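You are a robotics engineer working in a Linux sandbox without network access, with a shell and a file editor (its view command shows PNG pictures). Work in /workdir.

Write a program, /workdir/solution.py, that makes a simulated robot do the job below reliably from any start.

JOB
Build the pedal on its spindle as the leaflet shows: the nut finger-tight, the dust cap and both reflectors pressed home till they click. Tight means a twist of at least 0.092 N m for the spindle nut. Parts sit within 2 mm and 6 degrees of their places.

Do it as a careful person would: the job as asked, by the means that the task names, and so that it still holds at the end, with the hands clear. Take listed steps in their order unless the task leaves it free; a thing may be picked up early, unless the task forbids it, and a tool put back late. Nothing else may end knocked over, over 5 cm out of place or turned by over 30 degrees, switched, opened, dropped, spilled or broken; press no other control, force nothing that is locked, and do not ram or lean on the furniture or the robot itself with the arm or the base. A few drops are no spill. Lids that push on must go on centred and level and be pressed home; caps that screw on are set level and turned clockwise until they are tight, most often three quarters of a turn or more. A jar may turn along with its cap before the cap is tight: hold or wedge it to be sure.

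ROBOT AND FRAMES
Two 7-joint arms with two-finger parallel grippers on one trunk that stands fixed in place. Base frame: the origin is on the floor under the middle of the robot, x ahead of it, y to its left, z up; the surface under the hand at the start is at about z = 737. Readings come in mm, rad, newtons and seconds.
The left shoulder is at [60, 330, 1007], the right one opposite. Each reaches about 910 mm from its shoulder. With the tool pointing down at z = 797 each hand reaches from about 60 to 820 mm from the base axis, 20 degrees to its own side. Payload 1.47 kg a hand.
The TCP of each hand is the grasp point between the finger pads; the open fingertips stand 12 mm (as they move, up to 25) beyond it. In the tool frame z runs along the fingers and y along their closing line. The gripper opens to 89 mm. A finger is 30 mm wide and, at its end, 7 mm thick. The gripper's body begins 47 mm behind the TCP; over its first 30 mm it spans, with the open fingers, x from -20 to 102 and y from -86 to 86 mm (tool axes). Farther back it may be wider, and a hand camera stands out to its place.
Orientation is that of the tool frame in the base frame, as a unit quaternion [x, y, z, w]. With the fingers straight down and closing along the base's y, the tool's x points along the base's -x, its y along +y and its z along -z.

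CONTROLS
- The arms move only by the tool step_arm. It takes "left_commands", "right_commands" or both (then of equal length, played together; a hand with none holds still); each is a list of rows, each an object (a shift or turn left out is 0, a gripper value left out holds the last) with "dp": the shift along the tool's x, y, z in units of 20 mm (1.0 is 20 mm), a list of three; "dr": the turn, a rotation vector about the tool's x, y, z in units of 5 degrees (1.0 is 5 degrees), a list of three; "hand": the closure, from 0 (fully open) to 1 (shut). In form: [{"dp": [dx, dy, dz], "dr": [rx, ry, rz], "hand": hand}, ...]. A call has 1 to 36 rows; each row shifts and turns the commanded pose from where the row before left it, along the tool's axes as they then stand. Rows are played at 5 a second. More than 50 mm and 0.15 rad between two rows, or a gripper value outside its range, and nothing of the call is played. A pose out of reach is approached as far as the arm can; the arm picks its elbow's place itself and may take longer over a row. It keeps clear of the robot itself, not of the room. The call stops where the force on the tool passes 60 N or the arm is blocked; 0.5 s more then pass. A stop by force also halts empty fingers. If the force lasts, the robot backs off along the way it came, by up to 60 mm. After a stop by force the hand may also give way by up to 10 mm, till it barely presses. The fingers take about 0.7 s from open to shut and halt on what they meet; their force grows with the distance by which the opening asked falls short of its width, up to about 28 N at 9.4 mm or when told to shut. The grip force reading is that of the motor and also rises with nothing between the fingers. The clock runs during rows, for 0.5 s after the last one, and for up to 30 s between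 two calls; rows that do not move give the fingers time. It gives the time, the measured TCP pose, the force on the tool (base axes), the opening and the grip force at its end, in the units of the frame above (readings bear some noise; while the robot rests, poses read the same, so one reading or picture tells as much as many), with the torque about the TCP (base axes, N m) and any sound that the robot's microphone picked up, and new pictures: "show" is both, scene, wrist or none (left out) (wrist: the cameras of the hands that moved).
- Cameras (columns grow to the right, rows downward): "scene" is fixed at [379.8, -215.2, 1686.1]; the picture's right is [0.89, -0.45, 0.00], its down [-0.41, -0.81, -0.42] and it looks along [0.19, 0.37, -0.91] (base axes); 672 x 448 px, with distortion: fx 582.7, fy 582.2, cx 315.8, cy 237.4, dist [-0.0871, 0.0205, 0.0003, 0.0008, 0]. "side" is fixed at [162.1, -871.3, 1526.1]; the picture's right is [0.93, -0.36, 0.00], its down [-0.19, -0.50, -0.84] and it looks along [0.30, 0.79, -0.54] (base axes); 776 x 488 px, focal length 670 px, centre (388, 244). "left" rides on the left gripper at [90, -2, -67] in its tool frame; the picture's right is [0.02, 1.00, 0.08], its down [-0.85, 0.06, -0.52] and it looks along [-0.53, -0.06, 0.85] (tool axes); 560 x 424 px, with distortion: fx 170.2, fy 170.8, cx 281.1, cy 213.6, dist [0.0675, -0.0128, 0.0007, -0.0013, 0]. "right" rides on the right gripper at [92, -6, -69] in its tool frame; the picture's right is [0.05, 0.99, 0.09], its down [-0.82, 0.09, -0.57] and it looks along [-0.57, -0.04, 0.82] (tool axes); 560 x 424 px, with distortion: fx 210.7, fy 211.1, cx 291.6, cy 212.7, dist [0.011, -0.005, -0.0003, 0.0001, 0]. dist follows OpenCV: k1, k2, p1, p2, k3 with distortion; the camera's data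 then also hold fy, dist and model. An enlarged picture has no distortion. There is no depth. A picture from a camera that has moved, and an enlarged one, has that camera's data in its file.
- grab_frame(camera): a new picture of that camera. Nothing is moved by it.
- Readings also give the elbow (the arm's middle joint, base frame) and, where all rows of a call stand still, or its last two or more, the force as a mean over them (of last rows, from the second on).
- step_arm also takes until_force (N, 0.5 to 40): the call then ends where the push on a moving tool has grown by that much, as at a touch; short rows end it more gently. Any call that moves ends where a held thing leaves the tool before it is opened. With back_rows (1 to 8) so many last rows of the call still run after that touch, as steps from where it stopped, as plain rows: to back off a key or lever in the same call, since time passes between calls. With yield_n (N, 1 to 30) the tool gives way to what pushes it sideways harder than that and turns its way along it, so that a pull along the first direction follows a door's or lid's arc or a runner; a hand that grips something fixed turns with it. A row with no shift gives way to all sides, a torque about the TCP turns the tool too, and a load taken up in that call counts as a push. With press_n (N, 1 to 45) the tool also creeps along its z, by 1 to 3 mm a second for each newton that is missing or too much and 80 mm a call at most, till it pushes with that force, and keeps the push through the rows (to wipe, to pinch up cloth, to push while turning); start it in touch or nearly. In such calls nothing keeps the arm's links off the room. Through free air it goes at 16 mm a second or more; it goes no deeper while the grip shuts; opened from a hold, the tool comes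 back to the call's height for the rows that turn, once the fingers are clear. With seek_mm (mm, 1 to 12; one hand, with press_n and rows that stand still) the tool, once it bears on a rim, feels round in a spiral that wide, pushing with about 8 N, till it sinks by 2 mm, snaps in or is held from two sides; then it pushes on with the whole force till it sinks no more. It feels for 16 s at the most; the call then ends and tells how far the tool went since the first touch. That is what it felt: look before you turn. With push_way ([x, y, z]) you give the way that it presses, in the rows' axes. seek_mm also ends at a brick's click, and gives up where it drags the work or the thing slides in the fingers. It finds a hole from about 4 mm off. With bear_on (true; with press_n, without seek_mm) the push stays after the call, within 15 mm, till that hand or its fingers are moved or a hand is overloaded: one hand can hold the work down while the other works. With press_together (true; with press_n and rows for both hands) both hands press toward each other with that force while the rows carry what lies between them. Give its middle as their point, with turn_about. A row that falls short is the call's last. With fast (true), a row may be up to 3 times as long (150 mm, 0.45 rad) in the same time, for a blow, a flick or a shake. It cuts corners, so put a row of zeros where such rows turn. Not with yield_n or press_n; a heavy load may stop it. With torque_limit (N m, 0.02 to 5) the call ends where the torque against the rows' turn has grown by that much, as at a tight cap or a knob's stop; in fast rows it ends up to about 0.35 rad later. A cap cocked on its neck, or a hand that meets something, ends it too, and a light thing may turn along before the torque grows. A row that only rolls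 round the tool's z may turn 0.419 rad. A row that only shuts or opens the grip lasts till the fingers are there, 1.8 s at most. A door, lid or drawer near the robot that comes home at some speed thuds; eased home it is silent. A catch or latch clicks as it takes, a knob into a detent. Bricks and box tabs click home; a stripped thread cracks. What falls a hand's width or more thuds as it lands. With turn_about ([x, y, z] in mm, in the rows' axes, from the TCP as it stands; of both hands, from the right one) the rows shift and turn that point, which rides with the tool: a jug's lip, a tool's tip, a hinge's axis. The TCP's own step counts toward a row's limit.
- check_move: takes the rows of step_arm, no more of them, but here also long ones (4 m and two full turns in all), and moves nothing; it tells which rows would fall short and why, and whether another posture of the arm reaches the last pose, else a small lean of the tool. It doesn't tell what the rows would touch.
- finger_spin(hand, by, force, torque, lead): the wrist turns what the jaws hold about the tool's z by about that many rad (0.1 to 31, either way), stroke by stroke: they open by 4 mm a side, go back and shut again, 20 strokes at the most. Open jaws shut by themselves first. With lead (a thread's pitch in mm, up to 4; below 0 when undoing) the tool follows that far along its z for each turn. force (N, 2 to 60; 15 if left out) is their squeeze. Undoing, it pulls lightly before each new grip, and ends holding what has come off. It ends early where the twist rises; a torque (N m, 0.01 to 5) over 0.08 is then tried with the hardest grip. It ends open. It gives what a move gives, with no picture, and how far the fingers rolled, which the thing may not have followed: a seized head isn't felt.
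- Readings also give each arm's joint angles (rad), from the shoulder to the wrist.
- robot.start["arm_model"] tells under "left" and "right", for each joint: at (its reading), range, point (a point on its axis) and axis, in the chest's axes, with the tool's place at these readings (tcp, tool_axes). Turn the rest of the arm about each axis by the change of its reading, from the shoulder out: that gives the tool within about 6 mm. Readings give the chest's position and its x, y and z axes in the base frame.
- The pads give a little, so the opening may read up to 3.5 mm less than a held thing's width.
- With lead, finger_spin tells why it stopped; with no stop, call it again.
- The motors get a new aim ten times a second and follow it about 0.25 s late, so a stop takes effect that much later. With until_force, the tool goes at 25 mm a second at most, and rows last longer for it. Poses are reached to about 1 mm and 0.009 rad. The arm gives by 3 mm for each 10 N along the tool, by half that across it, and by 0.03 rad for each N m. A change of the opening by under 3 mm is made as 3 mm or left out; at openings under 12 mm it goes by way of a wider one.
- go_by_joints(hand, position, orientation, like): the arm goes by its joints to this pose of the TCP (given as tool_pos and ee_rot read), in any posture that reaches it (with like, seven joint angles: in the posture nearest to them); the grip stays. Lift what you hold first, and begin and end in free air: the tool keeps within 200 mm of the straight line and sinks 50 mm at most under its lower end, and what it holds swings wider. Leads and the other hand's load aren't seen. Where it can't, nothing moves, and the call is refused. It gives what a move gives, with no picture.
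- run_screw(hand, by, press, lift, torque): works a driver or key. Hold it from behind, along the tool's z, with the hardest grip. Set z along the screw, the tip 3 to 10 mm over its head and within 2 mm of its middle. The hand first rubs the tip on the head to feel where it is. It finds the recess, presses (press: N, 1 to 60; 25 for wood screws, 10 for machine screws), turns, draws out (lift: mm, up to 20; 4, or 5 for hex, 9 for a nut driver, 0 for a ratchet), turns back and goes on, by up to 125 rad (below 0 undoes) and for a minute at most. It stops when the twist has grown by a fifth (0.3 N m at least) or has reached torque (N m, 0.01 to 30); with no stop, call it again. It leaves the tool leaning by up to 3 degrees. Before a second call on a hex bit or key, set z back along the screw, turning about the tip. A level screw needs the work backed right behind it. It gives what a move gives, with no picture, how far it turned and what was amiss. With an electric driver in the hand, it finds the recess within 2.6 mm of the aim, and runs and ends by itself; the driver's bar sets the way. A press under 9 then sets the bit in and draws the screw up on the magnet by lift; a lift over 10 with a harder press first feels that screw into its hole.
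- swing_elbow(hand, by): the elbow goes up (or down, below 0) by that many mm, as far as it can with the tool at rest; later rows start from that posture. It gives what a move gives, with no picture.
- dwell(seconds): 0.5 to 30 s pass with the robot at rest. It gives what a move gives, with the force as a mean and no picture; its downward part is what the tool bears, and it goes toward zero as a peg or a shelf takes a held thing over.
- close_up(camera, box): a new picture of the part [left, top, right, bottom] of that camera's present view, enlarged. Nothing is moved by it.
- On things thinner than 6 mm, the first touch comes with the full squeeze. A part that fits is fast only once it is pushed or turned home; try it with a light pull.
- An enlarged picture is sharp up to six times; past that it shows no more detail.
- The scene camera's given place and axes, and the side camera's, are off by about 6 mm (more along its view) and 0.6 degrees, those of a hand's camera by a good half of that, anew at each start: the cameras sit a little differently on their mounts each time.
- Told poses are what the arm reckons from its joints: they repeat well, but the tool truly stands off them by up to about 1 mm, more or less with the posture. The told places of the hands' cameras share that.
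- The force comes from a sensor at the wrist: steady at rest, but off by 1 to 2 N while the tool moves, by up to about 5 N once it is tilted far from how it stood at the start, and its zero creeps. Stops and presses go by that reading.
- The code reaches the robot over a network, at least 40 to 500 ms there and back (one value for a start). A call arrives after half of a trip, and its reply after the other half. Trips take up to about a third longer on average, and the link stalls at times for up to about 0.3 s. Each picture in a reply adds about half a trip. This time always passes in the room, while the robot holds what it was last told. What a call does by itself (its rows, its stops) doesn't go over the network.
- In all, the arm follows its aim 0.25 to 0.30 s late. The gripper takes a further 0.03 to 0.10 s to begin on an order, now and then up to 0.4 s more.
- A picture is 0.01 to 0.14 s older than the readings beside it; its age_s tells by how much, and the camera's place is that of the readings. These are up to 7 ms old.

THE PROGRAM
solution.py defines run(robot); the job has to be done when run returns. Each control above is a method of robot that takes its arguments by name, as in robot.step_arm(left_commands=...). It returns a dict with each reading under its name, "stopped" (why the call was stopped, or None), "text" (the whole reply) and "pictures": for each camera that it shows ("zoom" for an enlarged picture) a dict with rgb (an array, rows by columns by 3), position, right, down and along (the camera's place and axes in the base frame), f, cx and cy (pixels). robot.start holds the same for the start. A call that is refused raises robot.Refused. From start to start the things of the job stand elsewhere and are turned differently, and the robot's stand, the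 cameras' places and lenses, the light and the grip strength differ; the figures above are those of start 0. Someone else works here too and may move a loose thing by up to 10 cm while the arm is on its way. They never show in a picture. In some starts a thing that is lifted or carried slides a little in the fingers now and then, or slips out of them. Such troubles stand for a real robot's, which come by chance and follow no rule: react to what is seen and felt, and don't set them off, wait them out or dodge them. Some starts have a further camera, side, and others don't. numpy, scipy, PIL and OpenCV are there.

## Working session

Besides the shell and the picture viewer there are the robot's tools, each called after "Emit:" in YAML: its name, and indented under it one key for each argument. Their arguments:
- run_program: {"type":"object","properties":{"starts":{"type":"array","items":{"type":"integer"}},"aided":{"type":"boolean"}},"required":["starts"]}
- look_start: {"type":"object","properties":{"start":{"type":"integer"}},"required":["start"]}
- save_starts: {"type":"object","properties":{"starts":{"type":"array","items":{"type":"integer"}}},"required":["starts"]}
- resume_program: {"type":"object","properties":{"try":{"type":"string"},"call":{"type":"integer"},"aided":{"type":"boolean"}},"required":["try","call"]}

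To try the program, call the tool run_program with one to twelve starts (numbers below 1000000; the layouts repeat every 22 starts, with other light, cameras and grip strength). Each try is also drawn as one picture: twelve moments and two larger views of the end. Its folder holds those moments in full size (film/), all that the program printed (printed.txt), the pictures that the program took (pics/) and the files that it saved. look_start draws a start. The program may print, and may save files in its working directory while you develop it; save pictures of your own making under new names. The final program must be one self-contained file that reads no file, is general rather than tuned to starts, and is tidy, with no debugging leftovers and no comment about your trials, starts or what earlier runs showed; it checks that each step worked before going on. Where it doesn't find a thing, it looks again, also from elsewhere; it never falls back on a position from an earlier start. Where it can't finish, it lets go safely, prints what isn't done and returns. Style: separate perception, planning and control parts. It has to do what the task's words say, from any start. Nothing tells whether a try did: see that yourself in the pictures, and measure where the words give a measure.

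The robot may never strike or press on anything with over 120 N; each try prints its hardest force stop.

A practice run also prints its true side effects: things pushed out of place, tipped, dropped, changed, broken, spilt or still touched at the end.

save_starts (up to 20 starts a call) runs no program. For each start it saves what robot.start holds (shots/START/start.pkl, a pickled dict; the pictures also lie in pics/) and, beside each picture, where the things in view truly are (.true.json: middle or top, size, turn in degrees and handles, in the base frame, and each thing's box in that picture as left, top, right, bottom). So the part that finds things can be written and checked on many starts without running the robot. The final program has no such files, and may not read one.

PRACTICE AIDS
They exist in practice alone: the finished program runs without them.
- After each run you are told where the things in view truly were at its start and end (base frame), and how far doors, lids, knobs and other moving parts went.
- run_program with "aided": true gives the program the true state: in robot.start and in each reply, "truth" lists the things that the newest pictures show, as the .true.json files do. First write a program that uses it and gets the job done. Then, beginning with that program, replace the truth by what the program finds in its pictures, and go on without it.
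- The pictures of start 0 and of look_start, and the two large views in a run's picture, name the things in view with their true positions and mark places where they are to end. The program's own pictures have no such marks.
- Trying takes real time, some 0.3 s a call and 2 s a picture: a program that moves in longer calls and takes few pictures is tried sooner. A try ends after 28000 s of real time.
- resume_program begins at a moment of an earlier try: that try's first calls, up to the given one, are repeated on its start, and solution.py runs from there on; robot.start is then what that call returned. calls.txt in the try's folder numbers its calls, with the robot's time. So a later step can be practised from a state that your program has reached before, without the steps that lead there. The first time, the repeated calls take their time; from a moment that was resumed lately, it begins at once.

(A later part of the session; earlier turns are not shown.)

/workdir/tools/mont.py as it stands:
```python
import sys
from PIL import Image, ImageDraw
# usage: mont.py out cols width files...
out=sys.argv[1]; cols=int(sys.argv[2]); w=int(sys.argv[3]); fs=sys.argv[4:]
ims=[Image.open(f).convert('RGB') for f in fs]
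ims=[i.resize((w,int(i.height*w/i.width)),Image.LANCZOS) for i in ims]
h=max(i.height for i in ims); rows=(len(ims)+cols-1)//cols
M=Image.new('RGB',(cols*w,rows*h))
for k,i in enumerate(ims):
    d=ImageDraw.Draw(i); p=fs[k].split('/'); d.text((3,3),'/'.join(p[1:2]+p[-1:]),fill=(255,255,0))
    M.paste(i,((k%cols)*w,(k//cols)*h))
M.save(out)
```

View /tmp/m1.png

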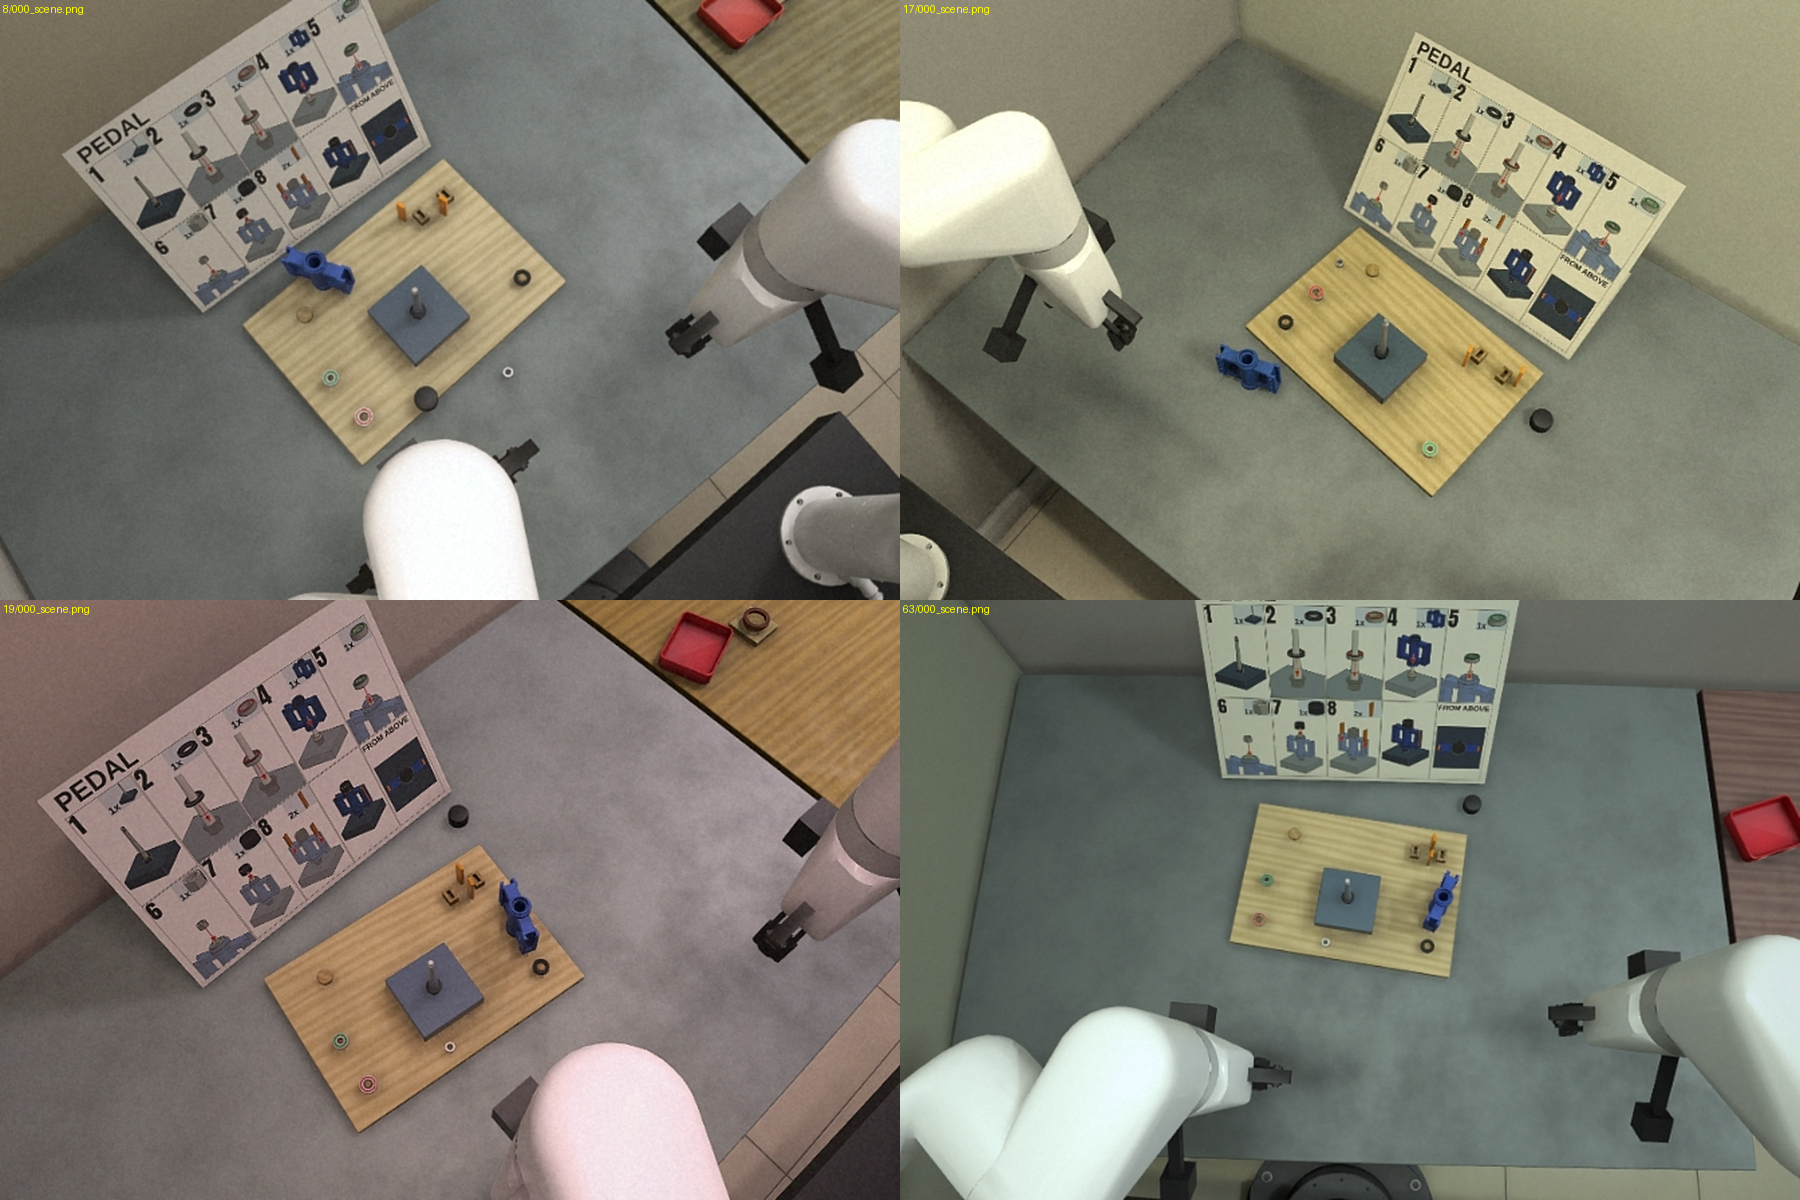

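```bash
cd /workdir && for r in 010 011 013 015; do echo == $r; cut -c1-420 runs/${r}_start2/printed.txt | head -14; done; cat dev/e5.py | head -50
```

```text
== 010
grip34 right t 191.2 [ 605.5 -141.6  929.1]  F [0.2, 0.3, 0.1] T [-0.03, 0.02, -0.01] w 34.0 0.1 []
grip10 right t 198.8 [ 605.2 -141.8  781.4]  F [1.1, 2.0, 0.0] T [0.02, 0.0, -0.03] w 21.1 28.1 []
    1.2 [604.7, -141.9, 781.4] [0.6, 1.0, -2.0] [-0.02, 0.04, 0.0] 21.5
    1.0 [605.3, -141.5, 781.9] [2.8, 1.7, -2.9] [-0.01, -0.03, -0.05] 21.5
    0.64 [604.4, -141.4, 782.3] [-0.1, 1.5, -1.8] [-0.03, 0.03, 0.0] 21.5
    1.08 [605.1, -141.4, 783.2] [0.9, 1.4, -4.6] [0.0, -0.02, -0.06] 21.5
    0.0 [604.8, -141.9, 784.2] [0.0, 0.2, -2.7] [-0.02, 0.03, 0.09] 21.5
    0.72 [604.9, -141.3, 784.8] [1.9, 1.2, -3.0] [-0.01, -0.03, -0.09] 21.5
    0.6 [604.6, -142.0, 785.3] [0.7, 0.5, -2.7] [-0.02, 0.01, 0.06] 21.5
    0.72 [606.0, -141.1, 787.8] [-0.4, 0.0, 1.7] [-0.11, 0.0, -0.01] 14.1
   TRUTH green sealed bearing [([605.0, -143.0, 760.0], 85.0, 1, [756.0, 764.0])]
   TRUTH pedal board [([690.0, -1.0, 750.0], -91.0, 0, [737.0, 762.0])]
   TRUTH pedal reflector [([756.0, -127.0, 774.0], 80.0, 0, [749.0, 800.0]), ([760.0, -170.0, 774.0], 72.0, 0, [749.0, 800.0])]
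== 011
grip34 right t 191.1 [ 605.4 -141.6  929.7]  F [0.2, 0.3, 0.0] T [-0.04, 0.02, -0.01] w 34.0 0.1 []
grip0 right t 202.6 [ 605.5 -141.9  778.5]  F [0.9, 1.1, 0.0] T [0.0, 0.02, -0.01] w 21.1 27.9 []
    3 1.0 [605.8, -141.1, 778.0] [1.4, 1.3, -2.1] [0.09, -0.05, 0.04] 21.1
   TRUTH green sealed bearing [([605.0, -142.0, 760.0], 87.0, 1, [756.0, 764.0])]
    -5 1.8 [604.5, -142.5, 777.7] [1.1, 0.1, -4.8] [-0.22, 0.08, 0.02] 21.5
   TRUTH green sealed bearing [([605.0, -142.0, 760.0], 87.0, 2, [756.0, 764.0])]
    7 1.8 [606.6, -139.9, 778.2] [-0.4, -1.9, -5.4] [0.15, -0.05, 0.04] 21.5
   TRUTH green sealed bearing [([605.0, -142.0, 760.0], 87.0, 3, [756.0, 764.0])]
    -9 1.8 [604.1, -143.5, 778.0] [0.7, 2.1, -5.7] [-0.12, 0.02, 0.02] 21.5
   TRUTH green sealed bearing [([605.0, -142.0, 760.0], 87.0, 4, [756.0, 765.0])]
    10 1.8 [607.2, -138.9, 778.1] [-0.1, -1.3, -3.1] [0.0, 0.01, 0.03] 21.5
   TRUTH green sealed bearing [([605.0, -142.0, 760.0], 88.0, 4, [756.0, 765.0])]
    -10 2.1 [603.5, -144.1, 779.5] [0.1, 0.4, 0.0] [-0.05, 0.02, -0.01] 21.1
   TRUTH green sealed bearing [([604.0, -143.0, 765.0], 84.0, 11, [759.0, 771.0]), ([604.0, -144.0, 765.0], 84.0, 10, [759.0, 771.0])]
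== 013
[0.497, 0.88, 0.019, 0.846, -0.023, 1.415, 0.236]
164.12869376736094
grip48 left t 470.3 [661.3  -0.8 929.5]  F [-0.2, 0.4, 0.1] T [-0.07, -0.04, 0.0] w 48.1 0.0 []
grip24 left t 480.7 [515.6 159.4 766.8]  F [-0.2, 0.6, 0.0] T [-0.1, -0.04, 0.0] w 31.4 22.8 []
   TRUTH dust cap [([661.0, 0.0, 896.0], 60.0, 0, [885.0, 906.0])]
prof 904.0:0.0 902.3:-0.3 900.7:-0.1 899.7:-0.1 898.4:1.7 895.8:0.0 895.5:0.5 895.5:2.9 895.5:5.5 895.3:6.7 895.3:9.3 895.2:9.5 895.2:10.8 894.8:12.8 893.7:13.1 892.5:13.7 891.3:14.1 890.5:15.2 890.1:15.5 888.8:16.1 888.4:18.2 888.4:19.9 888.3:20.8 888.1:22.9 888.1:24.1 887.8:25.8 887.6:27.5 887.4:28.4 887.0:30.0 887.1:32.3 887.1:33.5 887.1:35.8 887.1:37.2 887.0:38.3 886.7:40.4
profend left t 515.4 [664.3  -1.3 886.7]  F [-9.6, 6.3, 40.4] T [0.36, 0.53, 0.0] w 31.4 22.1 []
   TRUTH dust cap [([664.0, -2.0, 876.0], 60.0, 0, [865.0, 886.0])]
grip45 left t 517.8 [663.9  -1.3 887.1]  F [-0.3, 0.5, -0.1] T [-0.07, -0.04, 0.0] w 44.4 0.0 []
   TRUTH dust cap [([663.0, -2.0, 876.0], 59.0, 0, [866.0, 886.0])]
   TRUTH pedal body [([663.0, -2.0, 829.0], -101.0, 0, [789.0, 869.0])]
grip18 right t 524.7 [ 501.3 -250.2 1000.1]  F [0.3, 0.1, 0.3] T [-0.01, 0.05, -0.02] w 18.5 0.1 []
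go right t 528.1 [ 724.8 -140.8  964.5] [-31.2 -13.8   4.5] F [0.1, 0.2, 0.2] T [-0.02, 0.02, -0.02] w 18.5 0.1 ['right hand out of reach, approached as far as the arm can: row 9 (row 9: the arm is stretched; short by 5.0 mm and 0.0 rad)']
go right t 529.8 [ 752.1 -129.5  840.6] [-3.9 -2.5  7.6] F [0.3, -0.2, -0.1] T [0.02, 0.03, -0.01] w 18.5 0.1 ['right hand out of reach, approached as far as the arm can: row 5 (row 5: the arm is stretched; short by 10.0 mm and 0.0 rad)']
== 015
grip8 left t 522.5 [603.1 -52.1 930. ]  F [-0.1, 0.4, -0.1] T [-0.05, -0.03, -0.01] w 7.0 0.0 []
press left t 528.1 [664.7  -2.8 910.4]  F [-7.4, 4.4, 25.8] T [0.11, 0.26, -0.02] w 7.8 1.0 []
   TRUTH dust cap [([665.0, -2.0, 876.0], 59.0, 0, [865.0, 886.0])]
dwell left t 529.4 [664.7  -2.9 910.3]  F [-7.1, 4.2, 25.8] T [0.12, 0.28, -0.01] w 7.8 1.2 []
press left t 533.5 [663.9  -2.5 910.1]  F [-1.8, 1.2, 3.0] T [-0.02, 0.06, 0.01] w 7.8 0.5 ['heard: snap', 'stops so far: 1', 'stopped in row 15 (left hand): the arm was blocked (hand on something outside); the commanded pose is now the measured one']
   TRUTH dust cap [([664.0, -2.0, 875.0], 59.0, 0, [864.0, 885.0])]
[-0.343, 0.939, -0.006, 0.005]
dwell left t 534.7 [663.9  -2.4 910.1]  F [-1.1, 1.0, 2.6] T [-0.03, 0.06, 0.0] w 7.0 1.2 ['stops so far: 1']
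910.5:-0.5(0,0) 910.0:2.4(-0,0) 909.9:5.0(-1,0) 909.9:7.3(-2,1) 909.8:10.8(-1,1) 909.7:13.1(-2,0) 909.7:16.6(-3,1) 909.7:18.6(-2,1) 909.6:20.8(-3,2) 909.6:23.8(-3,2) 909.5:26.0(-3,2) 909.5:27.8(-3,2) 909.3:31.4(-4,2) 909.2:33.5(-3,2) 909.2:35.7(-4,2) 909.1:38.8(-4,3) 908.9:40.6(-3,3) 909.9:3.4(-0,-0) 910.1:5.1(-1,-0) 909.9:8.7(-1,0) 909.9:10.9(-2,0) 909.9:13.5(-2,1) 909.8:16.8(-3,1) 909.7:19.0(-4,2) 909.7:21.4(-4,2) 
   TRUTH dust cap [([666.0, -3.0, 875.0], 58.0, 0, [864.0, 885.0])]
   TRUTH pedal body [([666.0, -3.0, 829.0], -101.0, 0, [789.0, 869.0])]
grip18 right t 619.1 [ 499.8 -249.8 1000. ]  F [0.5, 0.2, 0.0] T [-0.02, 0.07, -0.03] w 18.5 0.1 ['stops so far: 4']
grip0 right t 632.2 [ 757.3 -128.4  809.4]  F [0.4, 0.1, 0.4] T [0.01, 0.08, -0.04] w 4.8 26.6 ['stops so far: 4']
   TRUTH pedal body [([666.0, -3.0, 829.0], -101.0, 0, [789.0, 869.0])]
def run(robot):
    b=B(robot); T=start_truth(robot); t0=time.time()
    pickle.dump(robot.start,open('start.pkl','wb'))
    sp=np.array(T['spindle block'][0]['centre']); sp[2]=T['spindle block'][0]['foot_top_z'][1]
    park={'left':([450,380,1020],Rz(120)@DOWN),'right':([450,-380,1020],Rz(-120)@DOWN)}
    for h in park: fly(b,h,*park[h])
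    body=np.array(T['pedal body'][0]['centre'])
    for h,sg in (('left',1),('right',-1)):
        for w in (89,30,89):
            b.grip(h,w); p,R=b.pose(h)
            if w==30: b.zoom(h,p+R@[0,0,8],32,f'{h}_f{w}')
            else:
                for k in(-1,1): b.zoom(h,p+R@[0,46*k,-5],30,f'{h}_f{w}_{k}')
        for k,(yaw,tilt,d) in enumerate([(60,0,[-10,0,40]),(150,0,[-40,20,40]),(240,0,[-20,10,40]),(150,25,[-30,10,50]),(100,-25,[0,70,30])]):
            fly(b,h,sp+np.array(d)*[1,sg,1],Rz(sg*yaw)@DOWN@Ry(tilt))
            b.zoom(h,sp-[0,0,75],75,f'{h}_{k}_block'); b.zoom(h,sp-[0,0,8],18,f'{h}_{k}_tip'); b.zoom(h,sp-[0,0,88],30,f'{h}_{k}_collar')
            b.keep(f'{h}_{k}_wide',robot.close_up(camera=h,box=[0,0,560,424])['pictures']['zoom'],h)
            for n in ('red sealed bearing','green sealed bearing'):
                try: b.zoom(h,T[n][0]['centre'],25,f'{h}_{k}_{n[:3]}')
                except Exception as e: print(n,k,repr(e)[:100])
        for n,t in [(n,t) for n in T for t in T[n] if n not in('spindle block','pedal board','pedal leaflet')]:
            c=np.array(t['centre'])
            if (c[1]>-10)!=(h=='left'): continue
            far=np.linalg.norm(c[:2]-SH[h])>660
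            for k,yaw in enumerate((70,130,190,250) if n=='pedal body' else (110,220)):
                R=Rz(sg*yaw)@DOWN
                if far: R=Ry(-22)@R
                top=np.array([c[0],c[1],t['foot_top_z'][1]])
                q=top-R@[0,0,62]
                fly(b,h,[*b.cmd[h][0][:2],max(930,b.cmd[h][0][2])],b.cmd[h][1],0); fly(b,h,[q[0],q[1],930],R,0); fly(b,h,q,R)
                b.zoom(h,c,max(t['size'])*.68+3,f'{h}_p{k}_{n.replace(" ","")}{int(c[1])}')
        fly(b,h,[*b.cmd[h][0][:2],950],b.cmd[h][1],0)
        fly(b,h,*park[h])
    # gripper seen from the other hand
    fly(b,'right',[450,-150,1000],Rz(-90)@DOWN@Ry(70))
    for k,(yaw,w) in enumerate([(180,89),(90,89),(90,24),(270,5),(180,24)]):
        fly(b,'left',[450,150,1000],Rz(yaw)@DOWN); b.grip('left',w)
        b.zoom('right',[450,150,1110],150,f'grip{k}'); b.zoom('right',[450,150,1030],70,f'gripz{k}')
    for i in range(16):
        b.step('left',[{'dp':[0.15/20,0.1/20,0]}]); print(b.cmd['left'][0][:2],b.pose('left')[0][:2],end='|')
    print('real',time.time()-t0)
```

```bash
cd /workdir && python3 tools/mont.py /tmp/m1.png 8 240 $(ls runs/018_*/*_z_greensealedbearing_0.png | head -8) $(ls runs/018_*/*_z_redsealedbearing_0.png | head -8) $(ls runs/018_*/*_z_pedalseal_0.png | head -8) $(ls runs/018_*/*_z_spindlenut_0.png | head -8) $(ls runs/018_*/right_z_pedalreflector_0.png | head -8) $(ls runs/018_*/*_z_pedalbody_0.png | head -8); grep -h -i -A3 "spin" runs/012_start2/printed.txt | cut -c1-500 | head -20; ls runs/016_start0 | head -70 | grep png | tr '\n' ' '
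```

```text
   TRUTH spindle nut [([661.0, -1.0, 887.0], 94.0, 2, [883.0, 892.0])]
prof 908.2:-0.3 907.0:-0.3 904.6:-2.6 904.6:-2.4 904.6:-1.0 904.6:0.3 904.6:1.3 904.6:2.8 904.6:4.0 904.5:5.1
profend left t 289.8 [660.9   0.1 904.5]  F [-2.9, 3.8, 5.1] T [0.1, 0.04, -0.02] w 12.9 21.5 []
   TRUTH spindle nut [([661.0, 0.0, 883.0], 93.0, 0, [878.0, 887.0])]
spin left t 350.4 [661.1  -0.6 901.7]  F [-0.1, 0.3, -0.2] T [-0.05, -0.03, 0.0] w 21.1 0.0 ['fingers rolled: 17.279', 'strokes: 7']
.1, 226.9, 1149.8]
right_tool_pos: [501.0, -249.8, 1000.1]
right_ee_rot: [0.257, 0.966, 0.001, -0.001]
--
   TRUTH spindle nut [([661.0, 0.0, 879.0], -178.0, 0, [875.0, 884.0])]
spin left t 419.0 [660.2  -0.5 898.6]  F [0.0, 0.3, 0.0] T [-0.06, -0.01, -0.01] w 20.0 0.0 ['fingers rolled: 19.199', 'strokes: 7']
06.0, 240.9, 1148.9]
right_tool_pos: [501.0, -249.8, 1000.1]
right_ee_rot: [0.257, 0.966, 0.001, -0.001]
--
   TRUTH spindle nut [([661.0, 0.0, 876.0], 162.0, 0, [871.0, 880.0])]
spin left t 461.1 [660.9  -0.7 897.8]  F [-0.3, 0.5, -0.1] T [-0.09, -0.05, 0.0] w 20.0 0.2 ['fingers rolled: 7.191', 'strokes: 5', 'stopped: the twist at the wrist rose to the torque asked for']

right_ee_rot: [0.257, 0.966, 0.001, -0.001]
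right_wrist_force: [0.4, 0.0, 0.0]
film.png grip0.png grip1.png grip2.png grip3.png grip4.png gripz0.png gripz1.png gripz2.png gripz3.png gripz4.png left_0_block.png left_0_collar.png left_0_gre.png left_0_red.png left_0_tip.png left_0_wide.png left_1_block.png left_1_collar.png left_1_gre.png left_1_red.png left_1_tip.png left_1_wide.png left_2_block.png left_2_collar.png left_2_gre.png left_2_red.png left_2_tip.png left_2_wide.png left_3_block.png left_3_collar.png left_3_gre.png left_3_red.png left_3_tip.png 
```

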